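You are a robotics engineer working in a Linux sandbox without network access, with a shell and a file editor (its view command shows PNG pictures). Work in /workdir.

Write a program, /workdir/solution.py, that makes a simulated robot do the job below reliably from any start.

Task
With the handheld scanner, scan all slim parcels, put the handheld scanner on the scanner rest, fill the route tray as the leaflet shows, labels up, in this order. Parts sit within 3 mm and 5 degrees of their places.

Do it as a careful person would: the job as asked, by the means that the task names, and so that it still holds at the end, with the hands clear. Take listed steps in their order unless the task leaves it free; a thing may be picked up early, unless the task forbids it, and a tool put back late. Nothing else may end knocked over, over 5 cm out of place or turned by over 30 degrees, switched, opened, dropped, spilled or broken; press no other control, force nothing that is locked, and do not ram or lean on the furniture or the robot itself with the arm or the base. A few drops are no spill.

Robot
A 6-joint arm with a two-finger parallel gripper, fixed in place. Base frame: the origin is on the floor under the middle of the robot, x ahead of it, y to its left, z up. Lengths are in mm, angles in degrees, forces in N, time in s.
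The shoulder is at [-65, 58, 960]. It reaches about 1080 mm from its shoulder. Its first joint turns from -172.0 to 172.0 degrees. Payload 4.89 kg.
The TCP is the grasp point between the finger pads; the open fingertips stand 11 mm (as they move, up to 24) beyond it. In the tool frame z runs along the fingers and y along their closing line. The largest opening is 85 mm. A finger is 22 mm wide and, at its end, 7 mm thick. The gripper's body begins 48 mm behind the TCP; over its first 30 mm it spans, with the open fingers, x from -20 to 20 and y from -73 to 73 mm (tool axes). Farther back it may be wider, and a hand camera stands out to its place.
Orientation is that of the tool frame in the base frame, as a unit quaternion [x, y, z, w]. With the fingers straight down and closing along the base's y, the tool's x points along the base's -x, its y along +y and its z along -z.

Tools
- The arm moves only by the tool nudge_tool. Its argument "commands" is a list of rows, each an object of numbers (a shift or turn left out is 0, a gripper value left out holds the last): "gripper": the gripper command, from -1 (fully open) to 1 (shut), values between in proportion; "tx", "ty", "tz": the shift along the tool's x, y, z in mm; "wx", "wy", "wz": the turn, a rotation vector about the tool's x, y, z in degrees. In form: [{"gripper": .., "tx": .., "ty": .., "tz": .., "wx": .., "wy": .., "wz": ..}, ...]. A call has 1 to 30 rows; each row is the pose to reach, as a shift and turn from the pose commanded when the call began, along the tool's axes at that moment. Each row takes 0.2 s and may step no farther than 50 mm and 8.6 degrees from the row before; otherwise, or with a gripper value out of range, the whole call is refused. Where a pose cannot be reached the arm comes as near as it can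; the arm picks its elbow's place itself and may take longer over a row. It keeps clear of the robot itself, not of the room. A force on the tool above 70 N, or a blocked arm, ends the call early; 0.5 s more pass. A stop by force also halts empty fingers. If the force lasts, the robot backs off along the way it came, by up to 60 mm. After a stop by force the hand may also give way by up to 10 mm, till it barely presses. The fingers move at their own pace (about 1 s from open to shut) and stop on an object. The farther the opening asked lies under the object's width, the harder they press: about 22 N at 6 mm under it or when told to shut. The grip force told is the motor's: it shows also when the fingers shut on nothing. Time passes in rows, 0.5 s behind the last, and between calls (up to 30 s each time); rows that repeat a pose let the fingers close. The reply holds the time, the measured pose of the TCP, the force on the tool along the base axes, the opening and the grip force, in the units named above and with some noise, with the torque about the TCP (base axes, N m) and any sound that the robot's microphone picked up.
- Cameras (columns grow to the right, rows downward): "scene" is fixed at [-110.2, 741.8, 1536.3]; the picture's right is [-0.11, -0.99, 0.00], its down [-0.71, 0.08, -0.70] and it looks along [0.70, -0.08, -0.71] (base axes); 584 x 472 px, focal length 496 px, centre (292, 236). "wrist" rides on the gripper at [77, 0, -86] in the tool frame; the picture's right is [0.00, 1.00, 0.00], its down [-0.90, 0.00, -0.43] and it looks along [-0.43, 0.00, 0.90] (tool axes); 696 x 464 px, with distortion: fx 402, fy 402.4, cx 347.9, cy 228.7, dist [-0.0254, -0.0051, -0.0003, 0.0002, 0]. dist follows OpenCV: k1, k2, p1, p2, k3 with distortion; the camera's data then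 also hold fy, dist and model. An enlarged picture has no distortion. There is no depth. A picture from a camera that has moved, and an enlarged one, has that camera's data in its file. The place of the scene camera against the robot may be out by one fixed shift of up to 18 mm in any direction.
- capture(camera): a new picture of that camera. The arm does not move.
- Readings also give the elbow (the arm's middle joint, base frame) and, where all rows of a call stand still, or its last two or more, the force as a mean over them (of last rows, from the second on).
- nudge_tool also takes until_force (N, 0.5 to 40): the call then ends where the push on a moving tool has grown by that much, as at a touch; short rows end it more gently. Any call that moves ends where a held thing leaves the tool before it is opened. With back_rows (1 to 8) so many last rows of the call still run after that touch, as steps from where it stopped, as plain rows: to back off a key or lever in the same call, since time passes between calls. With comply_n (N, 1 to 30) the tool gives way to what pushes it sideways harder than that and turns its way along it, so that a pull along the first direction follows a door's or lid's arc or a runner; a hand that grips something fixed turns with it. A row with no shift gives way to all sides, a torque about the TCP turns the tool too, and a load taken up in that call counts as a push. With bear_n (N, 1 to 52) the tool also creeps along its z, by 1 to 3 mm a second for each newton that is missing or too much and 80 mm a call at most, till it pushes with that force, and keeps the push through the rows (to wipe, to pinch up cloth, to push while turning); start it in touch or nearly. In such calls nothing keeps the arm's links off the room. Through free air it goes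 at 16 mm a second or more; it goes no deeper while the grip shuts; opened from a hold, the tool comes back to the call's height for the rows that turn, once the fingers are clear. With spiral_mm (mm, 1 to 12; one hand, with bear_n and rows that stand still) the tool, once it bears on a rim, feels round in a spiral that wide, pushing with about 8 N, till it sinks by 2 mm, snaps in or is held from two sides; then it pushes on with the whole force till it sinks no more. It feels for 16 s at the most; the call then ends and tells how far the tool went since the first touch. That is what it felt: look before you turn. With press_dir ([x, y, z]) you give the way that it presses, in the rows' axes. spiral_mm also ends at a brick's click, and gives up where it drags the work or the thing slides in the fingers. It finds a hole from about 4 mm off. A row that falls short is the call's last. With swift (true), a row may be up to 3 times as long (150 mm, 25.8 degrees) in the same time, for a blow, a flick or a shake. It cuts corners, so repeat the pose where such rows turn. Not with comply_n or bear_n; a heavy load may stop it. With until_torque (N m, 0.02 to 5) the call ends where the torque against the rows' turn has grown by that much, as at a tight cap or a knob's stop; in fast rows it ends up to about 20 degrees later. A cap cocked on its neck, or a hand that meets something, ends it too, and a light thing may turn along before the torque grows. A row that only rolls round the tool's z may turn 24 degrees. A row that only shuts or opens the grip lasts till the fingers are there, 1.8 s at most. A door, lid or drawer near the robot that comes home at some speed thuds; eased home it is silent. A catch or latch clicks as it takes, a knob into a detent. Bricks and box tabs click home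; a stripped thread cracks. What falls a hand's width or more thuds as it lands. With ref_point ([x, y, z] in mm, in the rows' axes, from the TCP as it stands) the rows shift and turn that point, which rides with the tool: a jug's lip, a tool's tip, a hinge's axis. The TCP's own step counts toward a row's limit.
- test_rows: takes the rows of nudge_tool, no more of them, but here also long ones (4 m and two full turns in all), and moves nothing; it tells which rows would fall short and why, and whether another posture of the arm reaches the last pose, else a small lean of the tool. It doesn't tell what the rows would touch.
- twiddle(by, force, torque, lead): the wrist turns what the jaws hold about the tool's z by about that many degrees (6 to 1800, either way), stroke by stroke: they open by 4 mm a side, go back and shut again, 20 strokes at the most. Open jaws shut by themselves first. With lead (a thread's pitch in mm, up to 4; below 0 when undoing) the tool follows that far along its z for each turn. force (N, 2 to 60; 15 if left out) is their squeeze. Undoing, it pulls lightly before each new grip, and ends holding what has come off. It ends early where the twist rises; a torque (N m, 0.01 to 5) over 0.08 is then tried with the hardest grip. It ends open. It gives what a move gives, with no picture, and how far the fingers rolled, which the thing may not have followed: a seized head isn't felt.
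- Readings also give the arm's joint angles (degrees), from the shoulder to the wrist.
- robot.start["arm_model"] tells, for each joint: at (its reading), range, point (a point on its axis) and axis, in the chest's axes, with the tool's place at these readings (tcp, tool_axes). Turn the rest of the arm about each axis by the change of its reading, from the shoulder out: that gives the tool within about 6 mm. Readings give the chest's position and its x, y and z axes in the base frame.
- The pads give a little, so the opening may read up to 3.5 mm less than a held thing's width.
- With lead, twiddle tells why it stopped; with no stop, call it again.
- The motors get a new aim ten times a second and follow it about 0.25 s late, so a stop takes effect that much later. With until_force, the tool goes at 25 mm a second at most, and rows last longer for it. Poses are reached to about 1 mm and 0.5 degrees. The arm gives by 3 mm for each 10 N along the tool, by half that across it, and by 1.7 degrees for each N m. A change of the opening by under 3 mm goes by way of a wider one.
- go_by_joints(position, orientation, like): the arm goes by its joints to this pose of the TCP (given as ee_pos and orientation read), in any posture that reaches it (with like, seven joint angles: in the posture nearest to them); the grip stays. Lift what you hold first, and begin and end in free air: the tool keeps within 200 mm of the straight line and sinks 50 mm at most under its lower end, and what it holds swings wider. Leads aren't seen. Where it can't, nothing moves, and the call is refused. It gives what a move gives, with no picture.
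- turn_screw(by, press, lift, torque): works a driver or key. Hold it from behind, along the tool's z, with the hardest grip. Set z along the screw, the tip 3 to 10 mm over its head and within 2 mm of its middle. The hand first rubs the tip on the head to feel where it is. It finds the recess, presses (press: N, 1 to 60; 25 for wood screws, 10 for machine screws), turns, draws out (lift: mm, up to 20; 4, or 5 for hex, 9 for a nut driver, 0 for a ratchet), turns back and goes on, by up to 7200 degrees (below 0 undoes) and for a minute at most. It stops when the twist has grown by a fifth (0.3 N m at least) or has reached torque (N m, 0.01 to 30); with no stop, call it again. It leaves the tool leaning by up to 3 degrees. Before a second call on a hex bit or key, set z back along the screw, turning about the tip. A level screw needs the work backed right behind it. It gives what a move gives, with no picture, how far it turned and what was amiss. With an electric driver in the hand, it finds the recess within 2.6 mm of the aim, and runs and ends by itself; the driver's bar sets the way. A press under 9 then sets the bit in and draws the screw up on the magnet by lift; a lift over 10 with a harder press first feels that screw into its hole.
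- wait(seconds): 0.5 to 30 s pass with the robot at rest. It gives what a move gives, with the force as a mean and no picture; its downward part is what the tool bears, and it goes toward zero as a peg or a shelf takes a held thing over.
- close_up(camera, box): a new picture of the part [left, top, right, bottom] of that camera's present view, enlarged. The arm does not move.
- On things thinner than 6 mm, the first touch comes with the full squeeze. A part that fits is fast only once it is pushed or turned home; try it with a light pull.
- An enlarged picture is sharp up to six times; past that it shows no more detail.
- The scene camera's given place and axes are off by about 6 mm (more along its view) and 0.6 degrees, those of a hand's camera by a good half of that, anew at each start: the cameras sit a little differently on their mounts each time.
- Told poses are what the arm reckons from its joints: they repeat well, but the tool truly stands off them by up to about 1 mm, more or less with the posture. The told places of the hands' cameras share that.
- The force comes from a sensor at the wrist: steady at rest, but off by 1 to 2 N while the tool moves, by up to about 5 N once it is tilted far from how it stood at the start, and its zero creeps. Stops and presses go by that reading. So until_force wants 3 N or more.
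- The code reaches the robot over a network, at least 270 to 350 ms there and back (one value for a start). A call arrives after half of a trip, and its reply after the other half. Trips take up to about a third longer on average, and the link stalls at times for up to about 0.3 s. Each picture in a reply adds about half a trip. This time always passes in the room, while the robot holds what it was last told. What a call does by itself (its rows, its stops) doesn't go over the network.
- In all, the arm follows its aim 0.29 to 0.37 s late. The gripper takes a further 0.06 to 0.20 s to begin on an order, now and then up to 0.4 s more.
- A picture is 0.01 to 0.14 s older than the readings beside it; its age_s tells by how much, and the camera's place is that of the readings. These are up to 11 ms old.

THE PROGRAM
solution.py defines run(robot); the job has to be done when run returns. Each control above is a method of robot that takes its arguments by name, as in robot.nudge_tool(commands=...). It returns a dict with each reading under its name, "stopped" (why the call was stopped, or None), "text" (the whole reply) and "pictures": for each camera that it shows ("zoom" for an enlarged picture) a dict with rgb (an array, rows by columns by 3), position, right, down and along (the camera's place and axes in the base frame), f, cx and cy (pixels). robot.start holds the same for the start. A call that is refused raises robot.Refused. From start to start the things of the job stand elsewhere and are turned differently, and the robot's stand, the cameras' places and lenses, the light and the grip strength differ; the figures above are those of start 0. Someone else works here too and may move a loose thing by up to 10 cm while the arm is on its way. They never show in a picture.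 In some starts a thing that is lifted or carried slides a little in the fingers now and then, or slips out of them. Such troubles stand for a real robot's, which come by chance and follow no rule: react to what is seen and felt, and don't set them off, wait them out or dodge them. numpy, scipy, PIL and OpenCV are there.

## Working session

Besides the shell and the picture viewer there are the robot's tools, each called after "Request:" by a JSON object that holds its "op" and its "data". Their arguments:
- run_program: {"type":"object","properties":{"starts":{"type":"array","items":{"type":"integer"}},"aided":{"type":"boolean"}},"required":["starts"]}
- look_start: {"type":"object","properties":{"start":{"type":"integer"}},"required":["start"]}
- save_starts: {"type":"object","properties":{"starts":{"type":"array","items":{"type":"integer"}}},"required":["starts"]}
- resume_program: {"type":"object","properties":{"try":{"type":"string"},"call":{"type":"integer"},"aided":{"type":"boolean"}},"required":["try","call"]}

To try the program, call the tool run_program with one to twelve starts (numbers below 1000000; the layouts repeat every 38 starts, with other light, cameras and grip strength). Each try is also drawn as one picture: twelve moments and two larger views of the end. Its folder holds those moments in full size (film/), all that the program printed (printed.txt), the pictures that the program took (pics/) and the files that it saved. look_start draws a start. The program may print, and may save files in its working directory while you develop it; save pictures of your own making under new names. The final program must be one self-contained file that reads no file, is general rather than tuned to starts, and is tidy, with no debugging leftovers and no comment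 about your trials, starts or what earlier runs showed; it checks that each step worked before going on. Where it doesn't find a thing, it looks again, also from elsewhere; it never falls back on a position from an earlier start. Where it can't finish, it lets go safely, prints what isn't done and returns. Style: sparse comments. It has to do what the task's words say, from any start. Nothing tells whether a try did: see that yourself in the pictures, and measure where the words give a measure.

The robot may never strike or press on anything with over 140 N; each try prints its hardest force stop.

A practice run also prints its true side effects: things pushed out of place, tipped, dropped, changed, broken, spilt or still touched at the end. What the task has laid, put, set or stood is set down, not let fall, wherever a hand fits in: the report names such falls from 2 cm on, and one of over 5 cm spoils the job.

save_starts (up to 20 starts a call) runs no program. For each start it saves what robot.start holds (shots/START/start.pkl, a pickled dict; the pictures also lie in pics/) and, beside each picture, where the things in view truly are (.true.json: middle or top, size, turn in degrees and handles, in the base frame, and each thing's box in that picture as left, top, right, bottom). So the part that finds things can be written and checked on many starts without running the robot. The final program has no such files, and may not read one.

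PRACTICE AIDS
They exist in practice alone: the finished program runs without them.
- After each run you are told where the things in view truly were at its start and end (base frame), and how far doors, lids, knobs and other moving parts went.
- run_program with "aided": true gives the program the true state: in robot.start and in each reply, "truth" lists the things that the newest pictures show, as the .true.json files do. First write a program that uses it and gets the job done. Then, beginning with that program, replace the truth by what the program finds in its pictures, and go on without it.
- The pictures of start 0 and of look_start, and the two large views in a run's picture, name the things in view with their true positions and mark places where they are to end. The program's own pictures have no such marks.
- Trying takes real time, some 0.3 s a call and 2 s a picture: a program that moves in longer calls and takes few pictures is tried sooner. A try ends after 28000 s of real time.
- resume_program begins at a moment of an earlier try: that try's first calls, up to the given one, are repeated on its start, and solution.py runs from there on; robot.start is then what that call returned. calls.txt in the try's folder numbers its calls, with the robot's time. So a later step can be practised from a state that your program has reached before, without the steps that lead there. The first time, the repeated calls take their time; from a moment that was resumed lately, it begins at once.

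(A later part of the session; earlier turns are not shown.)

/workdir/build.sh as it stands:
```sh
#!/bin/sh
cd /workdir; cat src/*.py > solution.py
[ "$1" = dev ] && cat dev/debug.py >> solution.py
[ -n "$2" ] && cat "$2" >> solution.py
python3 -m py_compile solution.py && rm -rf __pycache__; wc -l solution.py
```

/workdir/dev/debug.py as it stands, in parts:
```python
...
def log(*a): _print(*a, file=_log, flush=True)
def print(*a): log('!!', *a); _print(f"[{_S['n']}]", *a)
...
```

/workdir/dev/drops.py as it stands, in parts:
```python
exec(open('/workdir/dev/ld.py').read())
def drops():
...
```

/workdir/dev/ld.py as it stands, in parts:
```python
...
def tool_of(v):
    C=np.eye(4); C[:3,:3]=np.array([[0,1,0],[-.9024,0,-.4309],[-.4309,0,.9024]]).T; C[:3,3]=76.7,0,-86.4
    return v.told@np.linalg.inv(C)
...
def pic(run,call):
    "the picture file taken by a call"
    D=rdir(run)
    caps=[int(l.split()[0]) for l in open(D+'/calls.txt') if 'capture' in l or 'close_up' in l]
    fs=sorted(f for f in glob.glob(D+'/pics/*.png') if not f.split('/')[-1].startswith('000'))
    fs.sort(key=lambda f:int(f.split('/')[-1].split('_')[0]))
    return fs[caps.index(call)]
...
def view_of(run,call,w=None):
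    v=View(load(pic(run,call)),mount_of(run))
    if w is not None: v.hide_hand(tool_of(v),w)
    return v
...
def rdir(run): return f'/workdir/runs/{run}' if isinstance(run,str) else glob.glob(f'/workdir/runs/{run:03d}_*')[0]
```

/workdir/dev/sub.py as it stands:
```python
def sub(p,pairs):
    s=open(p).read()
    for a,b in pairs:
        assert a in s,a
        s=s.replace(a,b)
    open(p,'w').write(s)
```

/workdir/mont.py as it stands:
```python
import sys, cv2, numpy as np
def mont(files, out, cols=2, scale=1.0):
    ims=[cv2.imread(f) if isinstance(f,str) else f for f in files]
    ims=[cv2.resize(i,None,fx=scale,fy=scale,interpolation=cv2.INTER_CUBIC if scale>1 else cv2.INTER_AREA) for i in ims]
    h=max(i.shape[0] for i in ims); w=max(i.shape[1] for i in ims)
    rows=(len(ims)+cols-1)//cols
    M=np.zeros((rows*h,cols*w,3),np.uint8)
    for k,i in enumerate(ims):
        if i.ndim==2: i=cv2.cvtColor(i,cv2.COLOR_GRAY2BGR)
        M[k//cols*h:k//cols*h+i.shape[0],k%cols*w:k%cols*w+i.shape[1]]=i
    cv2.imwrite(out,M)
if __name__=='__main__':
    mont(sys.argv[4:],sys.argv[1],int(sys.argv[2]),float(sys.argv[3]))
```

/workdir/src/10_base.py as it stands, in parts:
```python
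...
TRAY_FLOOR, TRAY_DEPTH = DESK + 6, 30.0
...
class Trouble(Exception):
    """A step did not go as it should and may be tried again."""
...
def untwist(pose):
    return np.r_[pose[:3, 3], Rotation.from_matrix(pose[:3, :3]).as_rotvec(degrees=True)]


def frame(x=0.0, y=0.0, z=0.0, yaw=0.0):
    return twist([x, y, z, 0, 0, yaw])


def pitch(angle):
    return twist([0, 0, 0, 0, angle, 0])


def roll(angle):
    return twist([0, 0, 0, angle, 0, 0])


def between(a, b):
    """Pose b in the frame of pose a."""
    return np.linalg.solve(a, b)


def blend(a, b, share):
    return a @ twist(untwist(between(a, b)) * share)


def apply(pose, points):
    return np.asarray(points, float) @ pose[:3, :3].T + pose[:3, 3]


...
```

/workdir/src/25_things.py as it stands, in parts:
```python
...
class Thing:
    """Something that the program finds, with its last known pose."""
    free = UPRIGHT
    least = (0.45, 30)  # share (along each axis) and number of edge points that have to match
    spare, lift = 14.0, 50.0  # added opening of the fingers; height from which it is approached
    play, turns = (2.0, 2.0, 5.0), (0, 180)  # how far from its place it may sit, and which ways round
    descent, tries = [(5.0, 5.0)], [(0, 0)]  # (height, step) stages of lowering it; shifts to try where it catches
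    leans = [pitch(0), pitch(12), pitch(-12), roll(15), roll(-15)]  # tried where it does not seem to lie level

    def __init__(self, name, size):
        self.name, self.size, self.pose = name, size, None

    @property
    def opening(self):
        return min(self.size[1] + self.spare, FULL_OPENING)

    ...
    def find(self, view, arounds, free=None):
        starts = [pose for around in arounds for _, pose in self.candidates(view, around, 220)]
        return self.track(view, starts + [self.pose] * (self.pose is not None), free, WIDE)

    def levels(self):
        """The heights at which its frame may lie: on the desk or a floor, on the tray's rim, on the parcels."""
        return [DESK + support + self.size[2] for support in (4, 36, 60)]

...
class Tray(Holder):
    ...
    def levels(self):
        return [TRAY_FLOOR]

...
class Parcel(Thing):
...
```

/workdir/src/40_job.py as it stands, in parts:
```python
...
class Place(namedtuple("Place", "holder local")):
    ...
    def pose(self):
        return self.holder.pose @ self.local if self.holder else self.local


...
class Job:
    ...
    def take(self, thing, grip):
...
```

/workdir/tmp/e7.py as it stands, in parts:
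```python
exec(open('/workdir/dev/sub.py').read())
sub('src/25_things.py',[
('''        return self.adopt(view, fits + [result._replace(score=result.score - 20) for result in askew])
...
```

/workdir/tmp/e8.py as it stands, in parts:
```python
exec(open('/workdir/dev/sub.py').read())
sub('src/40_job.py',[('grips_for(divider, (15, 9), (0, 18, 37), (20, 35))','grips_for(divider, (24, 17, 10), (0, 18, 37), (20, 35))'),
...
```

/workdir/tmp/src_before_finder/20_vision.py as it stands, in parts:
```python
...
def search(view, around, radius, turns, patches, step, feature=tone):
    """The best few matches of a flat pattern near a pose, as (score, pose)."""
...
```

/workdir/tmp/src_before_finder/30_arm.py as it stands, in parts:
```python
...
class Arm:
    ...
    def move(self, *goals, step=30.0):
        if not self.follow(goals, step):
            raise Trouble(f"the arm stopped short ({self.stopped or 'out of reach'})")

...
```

Request:
{"op": "run_program", "data": {"starts": [41,43,44,57], "aided": true}}

```text
start 41: the program ran to its end; ended at 737 s after 323 calls; force stops 0; side effects: none; picture: runs/037_start41/film.png
truly, at the start (base frame, mm): handheld scanner middle [862.0, 167.0, 820.0], turned -47.0 degrees; scanner rest top [862.0, 168.0, 810.0], turned -47.0 degrees; slim parcel middle [386.0, 637.0, 783.0], turned -46.0 degrees; slim parcel middle [414.0, 865.0, 780.0], turned -51.0 degrees; slim parcel middle [450.0, 694.0, 785.0], turned 129.0 degrees; slim parcel middle [285.0, 751.0, 781.0], turned -52.0 degrees; slim parcel middle [515.0, 751.0, 782.0], turned -47.0 degrees; slim parcel middle [350.0, 808.0, 784.0], turned 134.0 degrees; white divider middle [714.0, 235.0, 774.0], turned -47.0 degrees; white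 divider middle [744.0, 263.0, 774.0], turned -47.0 degrees; white divider middle [773.0, 290.0, 774.0], turned -47.0 degrees; white divider middle [803.0, 317.0, 774.0], turned -47.0 degrees; orange route card middle [832.0, 344.0, 796.0], turned -47.0 degrees; grey inbound tray middle [400.0, 751.0, 756.0], turned -49.0 degrees
truly, at the end (base frame, mm): handheld scanner middle [862.0, 167.0, 820.0], turned -47.0 degrees; scanner rest top [862.0, 168.0, 810.0], turned -47.0 degrees; slim parcel middle [636.0, 613.0, 785.0], turned -49.0 degrees; slim parcel middle [578.0, 562.0, 782.0], turned -49.0 degrees; slim parcel middle [522.0, 513.0, 787.0], turned -49.0 degrees; slim parcel middle [731.0, 505.0, 783.0], turned -49.0 degrees; slim parcel middle [673.0, 454.0, 784.0], turned -49.0 degrees; slim parcel middle [616.0, 405.0, 786.0], turned -49.0 degrees; white divider middle [607.0, 588.0, 771.0], turned -49.0 degrees; white divider middle [550.0, 538.0, 771.0], turned -49.0 degrees; white divider middle [701.0, 480.0, 771.0], turned -49.0 degrees; white divider middle [644.0, 430.0, 771.0], turned -49.0 degrees; orange route card middle [716.0, 588.0, 799.0], turned -48.0 degrees; blue route tray middle [630.0, 512.0, 768.0], turned -49.0 degrees
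truly, parts that move: front scan key slides from 0 (shut) to 1 (open) mm: -0 at the start, -0 to -0 on the way, -0 at the end; left scan key slides from 0 (shut) to 1 (open) mm: -0 at the start, -0 to -0 on the way, -0 at the end
[146] parcel K-37: DROPPED
[187] parcel K-22: DROPPED
[269] parcel M-18: DROPPED

start 43: the program ran to its end; ended at 849 s after 389 calls; force stops 0; side effects: none; picture: runs/037_start43/film.png
truly, at the start (base frame, mm): handheld scanner middle [920.0, -45.0, 820.0], turned -52.0 degrees; scanner rest top [920.0, -45.0, 810.0], turned -52.0 degrees; slim parcel middle [421.0, 460.0, 783.0], turned -46.0 degrees; slim parcel middle [450.0, 688.0, 780.0], turned -51.0 degrees; slim parcel middle [486.0, 517.0, 785.0], turned 129.0 degrees; slim parcel middle [321.0, 575.0, 781.0], turned -52.0 degrees; slim parcel middle [550.0, 574.0, 782.0], turned -47.0 degrees; slim parcel middle [385.0, 631.0, 784.0], turned 134.0 degrees; white divider middle [778.0, 34.0, 774.0], turned -52.0 degrees; white divider middle [809.0, 58.0, 774.0], turned -52.0 degrees; white divider middle [841.0, 83.0, 774.0], turned -52.0 degrees; white divider middle [872.0, 108.0, 774.0], turned -52.0 degrees; orange route card middle [903.0, 133.0, 796.0], turned -52.0 degrees
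truly, at the end (base frame, mm): handheld scanner middle [920.0, -45.0, 820.0], turned -52.0 degrees; scanner rest top [920.0, -45.0, 810.0], turned -52.0 degrees; slim parcel middle [671.0, 436.0, 785.0], turned -49.0 degrees; slim parcel middle [614.0, 386.0, 782.0], turned -49.0 degrees; slim parcel middle [556.0, 335.0, 787.0], turned -49.0 degrees; slim parcel middle [765.0, 329.0, 783.0], turned -48.0 degrees; slim parcel middle [709.0, 278.0, 784.0], turned -49.0 degrees; slim parcel middle [652.0, 228.0, 786.0], turned -49.0 degrees; white divider middle [641.0, 412.0, 771.0], turned -49.0 degrees; white divider middle [584.0, 361.0, 771.0], turned -49.0 degrees; white divider middle [737.0, 304.0, 771.0], turned -49.0 degrees; white divider middle [680.0, 254.0, 771.0], turned -49.0 degrees; orange route card middle [752.0, 413.0, 799.0], turned -49.0 degrees; blue route tray middle [665.0, 335.0, 768.0], turned -49.0 degrees
truly, parts that move: front scan key slides from 0 (shut) to 1 (open) mm: -0 at the start, -0 to -0 on the way, -0 at the end; right scan key slides from 0 (shut) to 1 (open) mm: -0 at the start, -0 to -0 on the way, -0 at the end; left scan key slides from 0 (shut) to 1 (open) mm: -0 at the start, -0 to -0 on the way, -0 at the end
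[163] parcel K-37: DROPPED
[203] parcel K-22: DROPPED
[242] parcel K-14: DROPPED
[281] parcel M-41: DROPPED
[321] parcel M-18: DROPPED
[359] parcel M-05: DROPPED

start 44: the program ran to its end; ended at 721 s after 334 calls; force stops 0; side effects: none; picture: runs/037_start44/film.png
truly, at the start (base frame, mm): handheld scanner middle [885.0, 38.0, 820.0], turned -55.0 degrees; scanner rest top [885.0, 38.0, 810.0], turned -55.0 degrees; slim parcel middle [386.0, 567.0, 783.0], turned -46.0 degrees; slim parcel middle [414.0, 794.0, 780.0], turned -51.0 degrees; slim parcel middle [450.0, 623.0, 785.0], turned 129.0 degrees; slim parcel middle [285.0, 681.0, 781.0], turned -52.0 degrees; slim parcel middle [515.0, 680.0, 782.0], turned -47.0 degrees; slim parcel middle [350.0, 737.0, 784.0], turned 134.0 degrees; white divider middle [746.0, 124.0, 774.0], turned -55.0 degrees; white divider middle [779.0, 147.0, 774.0], turned -55.0 degrees; white divider middle [812.0, 170.0, 774.0], turned -55.0 degrees; white divider middle [844.0, 193.0, 774.0], turned -55.0 degrees; orange route card middle [877.0, 216.0, 796.0], turned -55.0 degrees; blue route tray middle [630.0, 441.0, 768.0], turned -49.0 degrees; grey inbound tray middle [400.0, 680.0, 756.0], turned -49.0 degrees
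truly, at the end (base frame, mm): handheld scanner middle [884.0, 37.0, 820.0], turned -54.0 degrees; scanner rest top [884.0, 37.0, 810.0], turned -54.0 degrees; slim parcel middle [636.0, 541.0, 785.0], turned -48.0 degrees; slim parcel middle [578.0, 491.0, 782.0], turned -49.0 degrees; slim parcel middle [524.0, 441.0, 787.0], turned -49.0 degrees; slim parcel middle [730.0, 433.0, 783.0], turned -48.0 degrees; slim parcel middle [674.0, 384.0, 784.0], turned -48.0 degrees; slim parcel middle [616.0, 333.0, 786.0], turned -49.0 degrees; white divider middle [607.0, 517.0, 771.0], turned -49.0 degrees; white divider middle [550.0, 467.0, 771.0], turned -49.0 degrees; white divider middle [702.0, 409.0, 771.0], turned -49.0 degrees; white divider middle [644.0, 359.0, 771.0], turned -49.0 degrees; orange route card middle [718.0, 519.0, 799.0], turned -49.0 degrees; blue route tray middle [630.0, 441.0, 768.0], turned -49.0 degrees
truly, parts that move: front scan key slides from 0 (shut) to 1 (open) mm: -0 at the start, -0 to -0 on the way, -0 at the end; right scan key slides from 0 (shut) to 1 (open) mm: -0 at the start, -0 to -0 on the way, -0 at the end; scanner power key slides from 0 (shut) to 1 (open) mm: -0 at the start, -0 to -0 on the way, -0 at the end; left scan key slides from 0 (shut) to 1 (open) mm: -0 at the start, -0 to -0 on the way, -0 at the end
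[195] parcel K-14: DROPPED
[236] parcel M-41: DROPPED
[289] parcel M-05: the fingers did not get round it
[304] parcel M-05: DROPPED

start 57: the program ran to its end; ended at 933 s after 416 calls; force stops 0; side effects: none; picture: runs/037_start57/film.png
truly, at the start (base frame, mm): handheld scanner middle [888.0, 128.0, 820.0], turned -50.0 degrees; scanner rest top [888.0, 128.0, 810.0], turned -50.0 degrees; slim parcel middle [421.0, 602.0, 783.0], turned -46.0 degrees; slim parcel middle [450.0, 829.0, 780.0], turned -51.0 degrees; slim parcel middle [486.0, 658.0, 785.0], turned 129.0 degrees; slim parcel middle [321.0, 716.0, 781.0], turned -52.0 degrees; slim parcel middle [550.0, 715.0, 782.0], turned -47.0 degrees; slim parcel middle [385.0, 773.0, 784.0], turned 134.0 degrees; white divider middle [743.0, 203.0, 774.0], turned -50.0 degrees; white divider middle [774.0, 228.0, 774.0], turned -50.0 degrees; white divider middle [804.0, 254.0, 774.0], turned -50.0 degrees; white divider middle [835.0, 280.0, 774.0], turned -50.0 degrees; orange route card middle [866.0, 306.0, 796.0], turned -50.0 degrees; grey inbound tray middle [436.0, 716.0, 756.0], turned -49.0 degrees
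truly, at the end (base frame, mm): handheld scanner middle [888.0, 128.0, 820.0], turned -50.0 degrees; scanner rest top [888.0, 128.0, 810.0], turned -50.0 degrees; slim parcel middle [672.0, 578.0, 785.0], turned -49.0 degrees; slim parcel middle [614.0, 527.0, 782.0], turned -48.0 degrees; slim parcel middle [557.0, 477.0, 787.0], turned -49.0 degrees; slim parcel middle [511.0, 575.0, 815.0], turned -46.0 degrees; slim parcel middle [709.0, 420.0, 784.0], turned -49.0 degrees; slim parcel middle [652.0, 369.0, 786.0], turned -49.0 degrees; white divider middle [642.0, 553.0, 771.0], turned -49.0 degrees; white divider middle [585.0, 502.0, 771.0], turned -48.0 degrees; white divider middle [737.0, 444.0, 771.0], turned -49.0 degrees; white divider middle [681.0, 394.0, 771.0], turned -49.0 degrees; orange route card middle [752.0, 553.0, 799.0], turned -49.0 degrees; grey inbound tray middle [436.0, 716.0, 756.0], turned -49.0 degrees; blue route tray middle [665.0, 477.0, 768.0], turned -49.0 degrees; route leaflet middle [731.0, 796.0, 883.0], turned -49.0 degrees
truly, parts that move: front scan key slides from 0 (shut) to 1 (open) mm: -0 at the start, -0 to -0 on the way, -0 at the end; left scan key slides from 0 (shut) to 1 (open) mm: -0 at the start, -0 to -0 on the way, -0 at the end
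[97] divider 4: the arm stopped short (stopped in row 7: the held thing left the tool; the commanded pose is now the measured one)
[229] parcel M-41: the arm stopped short (stopped in row 8: the held thing left the tool; the commanded pose is now the measured one)
[246] parcel M-41: DROPPED
[279] parcel M-18: the fingers did not get round it
[296] parcel M-18: DROPPED
[336] parcel M-05: DROPPED
[364] parcel M-05: it is not where it was seen
[375] parcel M-05: it is not where it was seen
[396] parcel M-05: it is not where it was seen
[415] parcel M-05: it is not where it was seen
[415] Stopped: the parcel M-05 could not be put in its place. Not done: put the parcels in the tray; check that the scanner is still on its rest.
```

```bash
cd /workdir && ./lg 037_start44 283 293 | cut -c1-150; grep "track stand" runs/037_start44/log.txt | sed 's/  */ /g' | cut -c1-110; echo; ./lg 037_start57 272 283 | cut -c1-150; echo;  ./lg 037_start57 336 376 | cut -c1-150
```

```text
 [284] track parcel M-05 ok d=[-1.4 0.53 -1.4 0. -0. 0.24] share=0.99 n=123 at [284.94 679.96 808.73 -51.62]
 [288 t=620] STOP row 15: touch F=[ 0.9 -0.2 -0.2] at [285.1 680.2 824.6] w=68.5
 [288] feel step 5.0 left [ 0.16 0.24 11.52] F=[ 0.9 -0.2 -0.2] w=68.5
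!! parcel M-05: the fingers did not get round it
 [291] track parcel M-05 ok d=[ 0.96 -2.03 1.68 0. -0. -1.83] share=1.00 n=124 at [335.16 632.32 809.68 -50.27]
 [291 t=627] choose: parcel M-05 grip [-0. 0. 4.35] z [ 0. 0. -1.] x -1.0 place [72. 76. 54. 0. 0. 0.]
 [19] track stand ok d=[-4.97 -0.53 0. 0. -0. -0.83] share=0.83 n=435 at [846.32 120.31 758. -54.47]
 [23] track stand ok d=[-0.36 0.26 0. 0. -0. -0.11] share=1.00 n=275 at [846.32 120.76 758. -54.58]
 [47] track stand ok d=[-0.03 -0.15 0. 0. -0. 0.07] share=0.96 n=263 at [846.18 120.7 758. -54.51]
 [69] track stand ok d=[ 0.13 -0.62 0. 0. -0. 0.11] share=1.00 n=223 at [845.75 120.23 758. -54.4 ]
 [93] track stand ok d=[ 0.35 -0.36 0. 0. -0. -0.02] share=1.00 n=177 at [845.66 119.74 758. -54.42]
 [118] track stand ok d=[-0.54 -0.26 0. 0. -0. 0.12] share=0.81 n=155 at [845.14 120.02 758. -54.3 ]

 [274] track parcel M-18 ok d=[ 0.34 2.42 -3.46 0. -0. -0.1 ] share=1.00 n=128 at [551.17 715.25 810.97 -46.67]
 [278 t=573] STOP row 15: touch F=[-0.2 0.4 0. ] at [551.3 714.9 827. ] w=66.4
 [278] feel step 5.0 left [ 0.13 -0.35 13.28] F=[-0.2 0.4 0. ] w=66.4
!! parcel M-18: the fingers did not get round it
 [282] track parcel M-18 ok d=[ 1.71 -1.63 3.11 0. -0. 2.21] share=1.00 n=128 at [498.56 751.97 813.11 -46.52]
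 [282] track parcel M-05 ok d=[-0. 0.12 -1.21 0. -0. -0.04] share=1.00 n=124 at [322.15 714.8 810.15 -51.67]
 [282 t=581] choose: parcel M-18 grip [-0. 0. 2.75] z [ 0. 0. -1.] x -1.0 place [72. 0. 56. 0. 0. 0.]

 [337] shut w=0.0 f=33.7
 [340] track parcel M-05 FAIL d=[-2.35 -8.32 10.37 0. -0. 0.13] share=1.00 n=124 at [670.16 576.94 818.37 -48.59]
 [342] track parcel M-05 FAIL d=[-3.09 -9.73 10.38 0. -0. 0.26] share=1.00 n=124 at [669.57 576.77 818.38 -48.46]
 [344] track parcel M-05 FAIL d=[-2.8 -3.18 10.05 0. -0. 0.06] share=1.00 n=124 at [670.92 577.58 818.05 -48.67]
 [346] track parcel M-05 FAIL d=[ 0.32 -9.58 9.56 0. -0. 0.04] share=1.00 n=124 at [670.61 575.81 817.56 -48.69]
 [348] track parcel M-05 FAIL d=[ 0.19 -3.52 9.7 0. -0. 0.01] share=1.00 n=124 at [671.32 576.6 817.7 -48.72]
 [352] track parcel M-05 FAIL d=[-2.34 -8.37 10.34 0. -0. 8.08] share=1.00 n=121 at [669.68 578.73 818.34 -48.64]
 [354] track parcel M-05 FAIL d=[ 1.92 -5.45 7.65 0. -0. -0.01] share=1.00 n=124 at [708.31 417.84 815.65 -48.74]
 [356] track parcel M-05 FAIL d=[ 3.45 -5.5 8.98 0. 0. -7.96] share=1.00 n=124 at [672.13 575.31 816.98 -48.69]
 [359] track parcel M-05 FAIL d=[ 0.25 12.25 -12.05 3.01 1.36 -5.47] share=0.38 n=63 at [ 500.19 578.27 832.03 -123.53]
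 [361] track parcel M-05 ok d=[ 11.23 7.65 -19.52 0. 0. 0.75] share=0.45 n=68 at [490.74 595.1 844.48 -39.98]
 [361 t=764] choose: parcel M-05 grip [-0. 0. 4.35] z [ 0. 0. -1.] x -1.0 place [72. 76. 54. 0. 0. 0.]
!! parcel M-05: it is not where it was seen
 [370] track parcel M-05 FAIL d=[-1.96 -2.53 12.9 0. -0. -0.33] share=0.94 n=119 at [557.72 477.1 820.9 -49.05]
 [372] track parcel M-05 ok d=[-4.4 1.6 5.05 0. 0. 6.87] share=0.48 n=64 at [511.91 592.33 813.05 -25.86]
 [372 t=798] choose: parcel M-05 grip [-0. 0. 4.35] z [ 0. 0. -1.] x -1.0 place [72. 76. 54. 0. 0. 0.]
!! parcel M-05: it is not where it was seen
```

View /workdir/runs/037_start57/film.png

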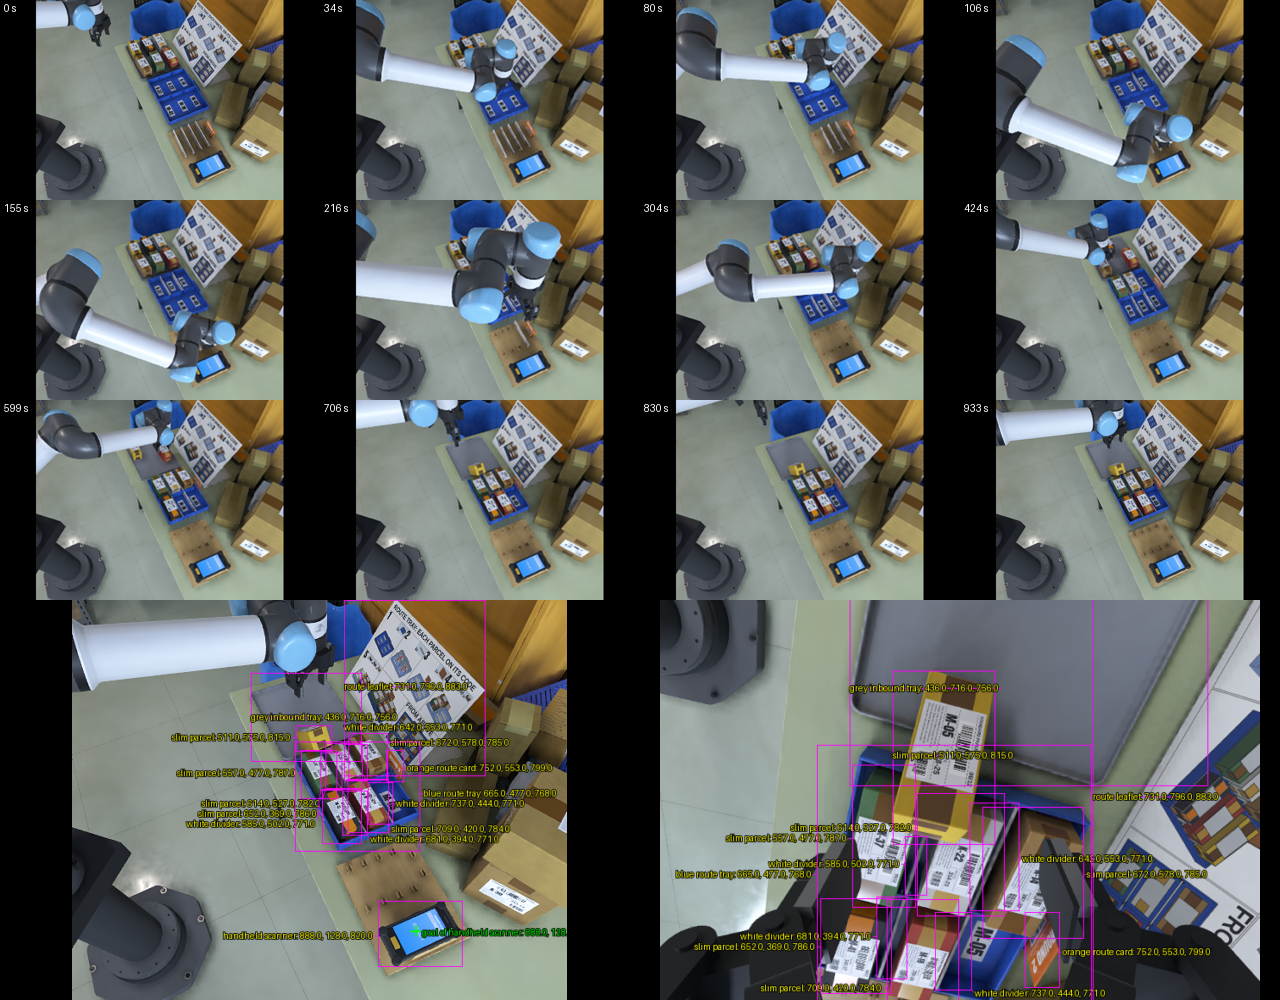

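```bash
cd /workdir && ./lg 037_start57 225 232 | cut -c1-150; ./lg 037_start57 92 99 | cut -c1-150;  cat > tmp/c.py <<'E'
exec(open('/workdir/dev/ld.py').read())
import re
run='037_start57'
T=frame(661.2,473.6,756,-48.8)
for l in open(rdir(run)+'/log.txt'):
    m=re.search(r'track route tray ok .* at \[(.*?)\]',l)
    if m: T=frame(*np.array(m[1].split(),float))
caps=[int(l.split()[0]) for l in open(rdir(run)+'/calls.txt') if 'capture' in l]
for leans in ([pitch(0), pitch(12), pitch(-12), roll(15), roll(-15)],[pitch(0), pitch(12), pitch(-12), pitch(30), pitch(-30), roll(15), roll(-15), roll(30), roll(-30)]):
  for c in [c for c in caps if 338<c<373]:
    v=view_of(run,c,85); p=Parcel('M-05'); p.leans=leans; t0=time.time()
    cam=between(T,tool_of(v))[:3,3]
    if cam[2]<300: continue
    spot=(cam[0],cam[1]+85)
    ok=p.find(v,[T@frame(*spot,l-TRAY_FLOOR) for l in p.levels()])
    print(c,np.round(spot),ok,(apply(p.pose,[0,0,-27]).round(),p.pose[2,:3]) if ok else '',round(time.time()-t0,1))
E
python3 tmp/c.py
```

```text
 [226] feel step 5.0 left [-0.24 0.44 -0.02] F=[-0.1 0.3 -0.3] w=67.2
 [227] track parcel M-41 ok d=[-0.33 0.12 0. 0. 0. 0.03] share=1.00 n=118 at [386.18 772.14 814.87 134.36]
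 [228] shut w=53.2 f=41.2
 [229 t=472] STOP row 8: the held thing left the tool; the F=[-0.6 0.4 0.2] at [385.8 772.8 873.6] w=0.0
!! parcel M-41: the arm stopped short (row 8: the held thing left the tool; the commanded pose is now the measured one)
 [230] shut w=0.0 f=29.6
 [94] feel step 5.0 left [-0.49 0.34 0.64] F=[-1.3 0.8 0.9] w=14.8
 [95] track divider 4 ok d=[-0.02 -0.16 0. 0. -0. -0.02] share=1.00 n=50 at [836.02 279.13 788.73 -49.84]
 [96] shut w=4.0 f=37.3
 [97 t=208] STOP row 7: the held thing left the tool; the F=[-0.8 0.9 0.4] at [809.9 310.9 859.9] w=0.0
!! divider 4: the arm stopped short (row 7: the held thing left the tool; the commanded pose is now the measured one)
 [98] shut w=0.0 f=33.7
340 [-114.  -38.] False  2.4
342 [-149.  -80.] False  2.4
344 [-150.   35.] False  2.9
346 [  0. -80.] False  2.2
348 [-0. 35.] False  2.1
350 [-300.  -81.] False  2.7
352 [-300.   35.] False  3.0
354 [150. -80.] False  2.4
356 [150.  35.] False  2.4
359 [-450.  -80.] False  2.6
361 [-444.   26.] True (array([494., 591., 827.]), array([0., 0., 1.])) 4.0
366 [-205.  -48.] False  4.2
368 [-150.  -80.] False  2.6
370 [-150.   35.] False  2.7
372 [-300.  -80.] False  2.5
340 [-114.  -38.] False  3.3
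342 [-149.  -80.] False  3.8
344 [-150.   35.] False  4.5
346 [  0. -80.] False  3.5
348 [-0. 35.] False  3.1
350 [-300.  -81.] True (array([510., 575., 820.]), array([0.7 , 0.  , 0.72])) 4.2
352 [-300.   35.] True (array([511., 576., 818.]), array([0.69, 0.  , 0.72])) 4.5
354 [150. -80.] False  3.6
356 [150.  35.] False  4.0
359 [-450.  -80.] False  4.4
361 [-444.   26.] True (array([511., 577., 819.]), array([0.7 , 0.01, 0.71])) 7.1
366 [-205.  -48.] True (array([511., 575., 818.]), array([ 0.69, -0.  ,  0.72])) 7.3
368 [-150.  -80.] False  4.2
370 [-150.   35.] False  4.4
372 [-300.  -80.] True (array([510., 575., 820.]), array([0.7 , 0.  , 0.72])) 3.7
```

```bash
cd /workdir && cat > tmp/e.py <<'E'
exec(open('/workdir/dev/sub.py').read())
sub('src/25_things.py',[
("    leans = [pitch(0), pitch(12), pitch(-12), roll(15), roll(-15)]  # tried where it does not seem to lie level",
 "    leans = [*map(pitch, (0, 12, -12, 30, -30)), *map(roll, (15, -15, 30, -30))]  # tried where it does not seem level"),
])
E
python3 tmp/e.py; python3 dev/mkresume.py 037_start57 336 "
p = j.parcels[-1]; p.pose = frame(*j.arm.pose[:3,3], -49); j.tray.parts.pop(p, None); j.arm.grip(85)
j.locate(p); j.parcels_all = j.parcels
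_arr = j.arrange
def arr(tasks):
    j.put(*tasks[-1]); j.inspect(tasks)
j.arrange = arr
j.place_parcels()" && sed -i 's/exec(\(.*\))$/exec(\1, dict(globals(), j=j))/' tmp/x.py dev/mkresume.py && ./build.sh dev tmp/x.py
```

```text
1433 solution.py
```

Request:
{"op": "resume_program", "data": {"try": "037_start57", "call": 336, "aided": true}}

```text
start 57: the program ran to its end; ended at 787 s after 38 calls; force stops 0; side effects: none; picture: runs/038_start57/film.png
truly, at the start (base frame, mm): handheld scanner middle [888.0, 128.0, 820.0], turned -50.0 degrees; scanner rest top [888.0, 128.0, 810.0], turned -50.0 degrees; slim parcel middle [421.0, 602.0, 783.0], turned -46.0 degrees; slim parcel middle [450.0, 829.0, 780.0], turned -51.0 degrees; slim parcel middle [486.0, 658.0, 785.0], turned 129.0 degrees; slim parcel middle [321.0, 716.0, 781.0], turned -52.0 degrees; slim parcel middle [550.0, 715.0, 782.0], turned -47.0 degrees; slim parcel middle [385.0, 773.0, 784.0], turned 134.0 degrees; white divider middle [743.0, 203.0, 774.0], turned -50.0 degrees; white divider middle [774.0, 228.0, 774.0], turned -50.0 degrees; white divider middle [804.0, 254.0, 774.0], turned -50.0 degrees; white divider middle [835.0, 280.0, 774.0], turned -50.0 degrees; orange route card middle [866.0, 306.0, 796.0], turned -50.0 degrees; grey inbound tray middle [436.0, 716.0, 756.0], turned -49.0 degrees
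truly, at the end (base frame, mm): handheld scanner middle [888.0, 128.0, 820.0], turned -50.0 degrees; scanner rest top [888.0, 128.0, 810.0], turned -50.0 degrees; slim parcel middle [672.0, 578.0, 785.0], turned -49.0 degrees; slim parcel middle [614.0, 527.0, 782.0], turned -48.0 degrees; slim parcel middle [557.0, 477.0, 787.0], turned -49.0 degrees; slim parcel middle [767.0, 470.0, 783.0], turned -49.0 degrees; slim parcel middle [709.0, 420.0, 784.0], turned -49.0 degrees; slim parcel middle [652.0, 369.0, 786.0], turned -49.0 degrees; white divider middle [642.0, 553.0, 771.0], turned -49.0 degrees; white divider middle [585.0, 502.0, 771.0], turned -48.0 degrees; white divider middle [737.0, 444.0, 771.0], turned -49.0 degrees; white divider middle [681.0, 394.0, 771.0], turned -49.0 degrees; orange route card middle [752.0, 553.0, 799.0], turned -49.0 degrees; blue route tray middle [665.0, 477.0, 768.0], turned -49.0 degrees
truly, parts that move: front scan key slides from 0 (shut) to 1 (open) mm: -0 at the start, -0 to -0 on the way, -0 at the end
```

```bash
cd /workdir && cat > dev/x_drop3.py <<'E'
# lets the scanner fall at random moments of its carries; the program's own recovery follows
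for _n in ('insert_dividers', 'insert_card', 'place_parcels'): setattr(Job, _n, lambda self: None)
_init = Job.__init__
def init(self, robot):
    _init(self, robot); arm = self.arm; move = arm.move; st = {}
    def mv(*goals, step=30.0):
        if self.load is self.scanner:
            rng = st.setdefault('rng', np.random.default_rng(int(self.tray.pose[0, 3] * 1000)))
            poses, start = [], arm.aim
            for g in goals:
                turn = np.linalg.norm(untwist(between(start, g))[3:])
                count = int(np.ceil(max(np.linalg.norm(g[:3, 3] - start[:3, 3]) / step, turn / 7, 1e-3)))
                poses += [blend(start, g, (k + 1) / count) for k in range(count)]; start = g
            if len(poses) >= 7 and step > 15 and rng.random() < 0.22 and st.get('n', 0) < 3:
                st['n'] = st.get('n', 0) + 1
                n = int(rng.integers(2, min(len(poses) - 2, 24)))
                rows = [dict(zip(("tx", "ty", "tz", "wx", "wy", "wz"), untwist(between(arm.aim, p)).tolist())) for p in poses[:n + 2]]
                rows[n]['gripper'] = -1
                arm.take(arm.robot.nudge_tool(commands=rows)); arm.aim = arm.pose
                arm.take(arm.robot.wait(seconds=1.5))
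                log(f'  DROP scanner row {n}/{len(poses)} at {between(self.tray.pose, arm.pose @ self.held)[:3, 3]} up {(arm.pose @ self.held)[2, :3]}')
                raise Trouble('DROPPED')
        return move(*goals, step=step)
    arm.move = mv
Job.__init__ = init
E
./build.sh dev dev/x_drop3.py
```

```text
1444 solution.py
```

Request:
{"op": "run_program", "data": {"starts": [45,48,49,50,52], "aided": true}}

```text
start 45: the program ran to its end; ended at 344 s after 149 calls; force stops 0; side effects: scanner was dropped, not set down; handheld scanner was let fall 7 cm into its place; picture: runs/039_start45/film.png
truly, at the start (base frame, mm): handheld scanner middle [883.0, 95.0, 820.0], turned -59.0 degrees; scanner rest top [883.0, 95.0, 810.0], turned -59.0 degrees; slim parcel middle [421.0, 602.0, 783.0], turned -46.0 degrees; slim parcel middle [450.0, 829.0, 780.0], turned -51.0 degrees; slim parcel middle [486.0, 658.0, 785.0], turned 129.0 degrees; slim parcel middle [321.0, 716.0, 781.0], turned -52.0 degrees; slim parcel middle [550.0, 715.0, 782.0], turned -47.0 degrees; slim parcel middle [385.0, 773.0, 784.0], turned 134.0 degrees; white divider middle [752.0, 191.0, 774.0], turned -59.0 degrees; white divider middle [786.0, 211.0, 774.0], turned -59.0 degrees; white divider middle [820.0, 232.0, 774.0], turned -59.0 degrees; white divider middle [854.0, 253.0, 774.0], turned -59.0 degrees; orange route card middle [889.0, 274.0, 796.0], turned -59.0 degrees
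truly, at the end (base frame, mm): handheld scanner middle [719.0, 451.0, 766.0], turned -48.0 degrees; scanner rest top [883.0, 95.0, 810.0], turned -59.0 degrees; slim parcel middle [421.0, 602.0, 783.0], turned -46.0 degrees; slim parcel middle [450.0, 829.0, 780.0], turned -51.0 degrees; slim parcel middle [486.0, 658.0, 785.0], turned 129.0 degrees; slim parcel middle [321.0, 716.0, 781.0], turned -52.0 degrees; slim parcel middle [550.0, 715.0, 782.0], turned -47.0 degrees; slim parcel middle [385.0, 773.0, 784.0], turned 134.0 degrees; white divider middle [748.0, 197.0, 774.0], turned -58.0 degrees; white divider middle [786.0, 211.0, 774.0], turned -59.0 degrees; white divider middle [820.0, 233.0, 774.0], turned -59.0 degrees; white divider middle [855.0, 253.0, 774.0], turned -59.0 degrees; orange route card middle [889.0, 274.0, 796.0], turned -59.0 degrees; front scan key middle [675.0, 411.0, 776.0], slid to -0.0 (shut 0.0, open 1.0); right scan key middle [753.0, 431.0, 766.0], slid to -0.0 (shut 0.0, open 1.0); left scan key middle [703.0, 486.0, 766.0], slid to -0.0 (shut 0.0, open 1.0)
truly, parts that move: front scan key slides from 0 (shut) to 1 (open) mm: -0 at the start, -0 to -0 on the way, -0 at the end; left scan key slides from 0 (shut) to 1 (open) mm: -0 at the start, -0 to 1.3 on the way, -0 at the end; right scan key slides from 0 (shut) to 1 (open) mm: -0 at the start, -0 to 1.3 on the way, -0 at the end; scanner power key slides from 0 (shut) to 1 (open) mm: -0 at the start, -0 to -0 on the way, -0 at the end
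[30] scanner: DROPPED
[71] scanner: DROPPED
[76] scanner: no grip is within reach
[115] scanner: the arm stopped short (stopped in row 8: the held thing left the tool; the commanded pose is now the measured one)
[120] scanner: no grip is within reach
[124] scanner: no grip is within reach
[128] scanner: no grip is within reach
[132] scanner: no grip is within reach
[136] scanner: no grip is within reach
[140] scanner: no grip is within reach
[144] scanner: no grip is within reach
[148] scanner: no grip is within reach
[148] Stopped: the scanner could not be put in its place. Not done: scan the parcels; put the scanner on its rest; insert the dividers; insert the route card; put the parcels in the tray; check that the scanner is still on its rest.

start 48: the program ran to its end; ended at 1211 s after 399 calls; force stops 0; side effects: scanner was dropped, not set down; handheld scanner was let fall 4 cm into its place; picture: runs/039_start48/film.png
truly, at the start (base frame, mm): handheld scanner middle [895.0, 185.0, 820.0], turned -48.0 degrees; scanner rest top [895.0, 186.0, 810.0], turned -48.0 degrees; slim parcel middle [421.0, 672.0, 783.0], turned -46.0 degrees; slim parcel middle [450.0, 900.0, 780.0], turned -51.0 degrees; slim parcel middle [486.0, 729.0, 785.0], turned 129.0 degrees; slim parcel middle [321.0, 787.0, 781.0], turned -52.0 degrees; slim parcel middle [550.0, 786.0, 782.0], turned -47.0 degrees; slim parcel middle [385.0, 843.0, 784.0], turned 134.0 degrees; white divider middle [747.0, 254.0, 774.0], turned -48.0 degrees; white divider middle [777.0, 281.0, 774.0], turned -48.0 degrees; white divider middle [807.0, 308.0, 774.0], turned -48.0 degrees; white divider middle [836.0, 335.0, 774.0], turned -48.0 degrees; orange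 route card middle [866.0, 362.0, 796.0], turned -48.0 degrees
truly, at the end (base frame, mm): handheld scanner middle [738.0, 476.0, 783.0], turned 146.0 degrees; scanner rest top [895.0, 186.0, 810.0], turned -48.0 degrees; slim parcel middle [421.0, 672.0, 783.0], turned -46.0 degrees; slim parcel middle [450.0, 900.0, 780.0], turned -51.0 degrees; slim parcel middle [486.0, 729.0, 785.0], turned 129.0 degrees; slim parcel middle [321.0, 787.0, 781.0], turned -52.0 degrees; slim parcel middle [550.0, 786.0, 782.0], turned -47.0 degrees; slim parcel middle [385.0, 843.0, 784.0], turned 134.0 degrees; white divider middle [747.0, 254.0, 774.0], turned -48.0 degrees; white divider middle [777.0, 281.0, 774.0], turned -48.0 degrees; white divider middle [807.0, 308.0, 774.0], turned -48.0 degrees; white divider middle [836.0, 335.0, 774.0], turned -48.0 degrees; orange route card middle [866.0, 362.0, 796.0], turned -48.0 degrees; grey inbound tray middle [436.0, 786.0, 756.0], turned -49.0 degrees
truly, parts that move: front scan key slides from 0 (shut) to 1 (open) mm: -0 at the start, -0 to -0 on the way, -0 at the end; left scan key slides from 0 (shut) to 1 (open) mm: -0 at the start, -0 to 1.3 on the way, -0 at the end; right scan key slides from 0 (shut) to 1 (open) mm: -0 at the start, -0 to 1.3 on the way, -0 at the end; scanner power key slides from 0 (shut) to 1 (open) mm: -0 at the start, -0 to -0 on the way, -0 at the end
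[172] scanner: the arm stopped short (stopped in row 15: the held thing left the tool; the commanded pose is now the measured one)
[210] scanner: the arm stopped short (stopped in row 6: the held thing left the tool; the commanded pose is now the measured one)
[230] scanner: DROPPED
[266] scanner: the scanner was not found
[299] scanner: the scanner was not found
[332] scanner: the scanner was not found
[365] scanner: the scanner was not found
[398] scanner: the scanner was not found
[398] Stopped: the parcel M-05 could not be scanned. Not done: scan the parcels; put the scanner on its rest; insert the dividers; insert the route card; put the parcels in the tray; check that the scanner is still on its rest.

start 49: the program ran to its end; ended at 720 s after 345 calls; force stops 0; side effects: none; picture: runs/039_start49/film.png
truly, at the start (base frame, mm): handheld scanner middle [857.0, 57.0, 820.0], turned -54.0 degrees; scanner rest top [857.0, 57.0, 810.0], turned -54.0 degrees; slim parcel middle [386.0, 567.0, 783.0], turned -46.0 degrees; slim parcel middle [414.0, 794.0, 780.0], turned -51.0 degrees; slim parcel middle [450.0, 623.0, 785.0], turned 129.0 degrees; slim parcel middle [285.0, 681.0, 781.0], turned -52.0 degrees; slim parcel middle [515.0, 680.0, 782.0], turned -47.0 degrees; slim parcel middle [350.0, 737.0, 784.0], turned 134.0 degrees; white divider middle [718.0, 141.0, 774.0], turned -54.0 degrees; white divider middle [750.0, 165.0, 774.0], turned -54.0 degrees; white divider middle [782.0, 188.0, 774.0], turned -54.0 degrees; white divider middle [815.0, 212.0, 774.0], turned -54.0 degrees; orange route card middle [847.0, 236.0, 796.0], turned -54.0 degrees; front scan key middle [809.0, 22.0, 829.0], slid to -0.0 (shut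 0.0, open 1.0); left scan key middle [845.0, 94.0, 820.0], slid to -0.0 (shut 0.0, open 1.0); wooden parts stand middle [818.0, 140.0, 780.0], turned -54.0 degrees
truly, at the end (base frame, mm): handheld scanner middle [857.0, 57.0, 820.0], turned -54.0 degrees; scanner rest top [857.0, 57.0, 810.0], turned -54.0 degrees; slim parcel middle [385.0, 567.0, 783.0], turned -46.0 degrees; slim parcel middle [414.0, 794.0, 780.0], turned -51.0 degrees; slim parcel middle [450.0, 624.0, 785.0], turned 129.0 degrees; slim parcel middle [285.0, 681.0, 781.0], turned -52.0 degrees; slim parcel middle [515.0, 680.0, 782.0], turned -47.0 degrees; slim parcel middle [350.0, 737.0, 784.0], turned 134.0 degrees; white divider middle [718.0, 141.0, 774.0], turned -54.0 degrees; white divider middle [750.0, 165.0, 774.0], turned -54.0 degrees; white divider middle [783.0, 188.0, 774.0], turned -54.0 degrees; white divider middle [815.0, 212.0, 774.0], turned -54.0 degrees; orange route card middle [847.0, 236.0, 796.0], turned -54.0 degrees; front scan key middle [810.0, 22.0, 829.0], slid to -0.0 (shut 0.0, open 1.0); left scan key middle [845.0, 94.0, 820.0], slid to -0.0 (shut 0.0, open 1.0); wooden parts stand middle [818.0, 140.0, 780.0], turned -54.0 degrees
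truly, parts that move: front scan key slides from 0 (shut) to 1 (open) mm: -0 at the start, -0 to -0 on the way, -0 at the end; left scan key slides from 0 (shut) to 1 (open) mm: -0 at the start, -0 to 1.3 on the way, -0 at the end; right scan key slides from 0 (shut) to 1 (open) mm: -0 at the start, -0 to 1.3 on the way, -0 at the end; scanner power key slides from 0 (shut) to 1 (open) mm: -0 at the start, -0 to -0 on the way, -0 at the end
[179] scanner: DROPPED
[222] scanner: DROPPED
[263] scanner: DROPPED

start 50: the program ran to its end; ended at 1447 s after 384 calls; force stops 0; side effects: scanner was dropped, not set down; handheld scanner was let fall 8 cm into its place; picture: runs/039_start50/film.png
truly, at the start (base frame, mm): handheld scanner middle [903.0, 191.0, 820.0], turned -46.0 degrees; scanner rest top [903.0, 192.0, 810.0], turned -46.0 degrees; slim parcel middle [367.0, 624.0, 779.0], turned 132.0 degrees; slim parcel middle [450.0, 900.0, 780.0], turned -51.0 degrees; slim parcel middle [467.0, 709.0, 785.0], turned -60.0 degrees; slim parcel middle [321.0, 787.0, 781.0], turned -52.0 degrees; slim parcel middle [550.0, 786.0, 782.0], turned -47.0 degrees; slim parcel middle [385.0, 843.0, 784.0], turned 134.0 degrees; white divider middle [753.0, 255.0, 774.0], turned -46.0 degrees; white divider middle [782.0, 283.0, 774.0], turned -46.0 degrees; white divider middle [810.0, 311.0, 774.0], turned -46.0 degrees; white divider middle [839.0, 339.0, 774.0], turned -46.0 degrees; orange route card middle [868.0, 367.0, 796.0], turned -46.0 degrees
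truly, at the end (base frame, mm): handheld scanner middle [713.0, 468.0, 782.0], turned 152.0 degrees; scanner rest top [903.0, 192.0, 810.0], turned -46.0 degrees; slim parcel middle [367.0, 624.0, 779.0], turned 132.0 degrees; slim parcel middle [450.0, 900.0, 780.0], turned -51.0 degrees; slim parcel middle [467.0, 709.0, 785.0], turned -60.0 degrees; slim parcel middle [321.0, 787.0, 781.0], turned -52.0 degrees; slim parcel middle [550.0, 786.0, 782.0], turned -47.0 degrees; slim parcel middle [385.0, 843.0, 784.0], turned 134.0 degrees; white divider middle [753.0, 255.0, 774.0], turned -46.0 degrees; white divider middle [782.0, 283.0, 774.0], turned -46.0 degrees; white divider middle [810.0, 311.0, 774.0], turned -46.0 degrees; white divider middle [839.0, 339.0, 774.0], turned -46.0 degrees; orange route card middle [868.0, 367.0, 796.0], turned -46.0 degrees; grey inbound tray middle [436.0, 786.0, 756.0], turned -49.0 degrees
truly, parts that move: front scan key slides from 0 (shut) to 1 (open) mm: -0 at the start, -0 to -0 on the way, -0 at the end; left scan key slides from 0 (shut) to 1 (open) mm: -0 at the start, -0 to 1.3 on the way, -0 at the end; right scan key slides from 0 (shut) to 1 (open) mm: -0 at the start, -0 to 1.3 on the way, -0 at the end; scanner power key slides from 0 (shut) to 1 (open) mm: -0 at the start, -0 to -0 on the way, -0 at the end
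[80] scanner: DROPPED
[142] scanner: DROPPED
[182] scanner: DROPPED
[218] scanner: the scanner was not found
[251] scanner: the scanner was not found
[284] scanner: the scanner was not found
[317] scanner: the scanner was not found
[350] scanner: the scanner was not found
[383] scanner: the scanner was not found
[383] Stopped: the parcel K-14 could not be scanned. Not done: scan the parcels; put the scanner on its rest; insert the dividers; insert the route card; put the parcels in the tray; check that the scanner is still on its rest.

start 52: the program ran to its end; ended at 287 s after 118 calls; force stops 0; side effects: scanner was dropped, not set down; handheld scanner was let fall 6 cm into its place; picture: runs/039_start52/film.png
truly, at the start (base frame, mm): handheld scanner middle [962.0, 35.0, 820.0], turned -49.0 degrees; scanner rest top [962.0, 35.0, 810.0], turned -49.0 degrees; slim parcel middle [456.0, 567.0, 783.0], turned -46.0 degrees; slim parcel middle [485.0, 794.0, 780.0], turned -51.0 degrees; slim parcel middle [521.0, 623.0, 785.0], turned 129.0 degrees; slim parcel middle [356.0, 681.0, 781.0], turned -52.0 degrees; slim parcel middle [585.0, 680.0, 782.0], turned -47.0 degrees; slim parcel middle [420.0, 738.0, 784.0], turned 134.0 degrees; white divider middle [816.0, 107.0, 774.0], turned -49.0 degrees; white divider middle [846.0, 133.0, 774.0], turned -49.0 degrees; white divider middle [876.0, 159.0, 774.0], turned -49.0 degrees; white divider middle [906.0, 186.0, 774.0], turned -49.0 degrees; orange route card middle [936.0, 212.0, 796.0], turned -49.0 degrees; front scan key middle [917.0, -4.0, 829.0], slid to -0.0 (shut 0.0, open 1.0); blue route tray middle [700.0, 441.0, 768.0], turned -49.0 degrees
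truly, at the end (base frame, mm): handheld scanner middle [807.0, 310.0, 781.0], turned -49.0 degrees; scanner rest top [962.0, 35.0, 810.0], turned -49.0 degrees; slim parcel middle [456.0, 567.0, 783.0], turned -46.0 degrees; slim parcel middle [485.0, 794.0, 780.0], turned -51.0 degrees; slim parcel middle [521.0, 623.0, 785.0], turned 129.0 degrees; slim parcel middle [356.0, 681.0, 781.0], turned -52.0 degrees; slim parcel middle [585.0, 680.0, 782.0], turned -47.0 degrees; slim parcel middle [420.0, 738.0, 784.0], turned 134.0 degrees; white divider middle [816.0, 107.0, 774.0], turned -49.0 degrees; white divider middle [846.0, 133.0, 774.0], turned -49.0 degrees; white divider middle [876.0, 159.0, 774.0], turned -49.0 degrees; white divider middle [904.0, 188.0, 774.0], turned -49.0 degrees; orange route card middle [936.0, 212.0, 796.0], turned -49.0 degrees; left scan key middle [796.0, 340.0, 803.0], slid to -0.0 (shut 0.0, open 1.0); front scan key middle [767.0, 266.0, 788.0], slid to -0.0 (shut 0.0, open 1.0); blue route tray middle [700.0, 442.0, 768.0], turned -49.0 degrees
truly, parts that move: front scan key slides from 0 (shut) to 1 (open) mm: -0 at the start, -0 to -0 on the way, -0 at the end; right scan key slides from 0 (shut) to 1 (open) mm: -0 at the start, -0 to -0 on the way, -0 at the end; left scan key slides from 0 (shut) to 1 (open) mm: -0 at the start, -0 to -0 on the way, -0 at the end
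[29] scanner: the arm stopped short (stopped in row 6: the held thing left the tool; the commanded pose is now the measured one)
[46] scanner: DROPPED
[59] scanner: the fingers did not get round it
[71] scanner: the fingers did not get round it
[83] scanner: the fingers did not get round it
[95] scanner: the fingers did not get round it
[107] scanner: the fingers did not get round it
[117] scanner: the fingers did not get round it
[117] Stopped: the scanner could not be put in its place. Not done: scan the parcels; put the scanner on its rest; insert the dividers; insert the route card; put the parcels in the tray; check that the scanner is still on its rest.
```

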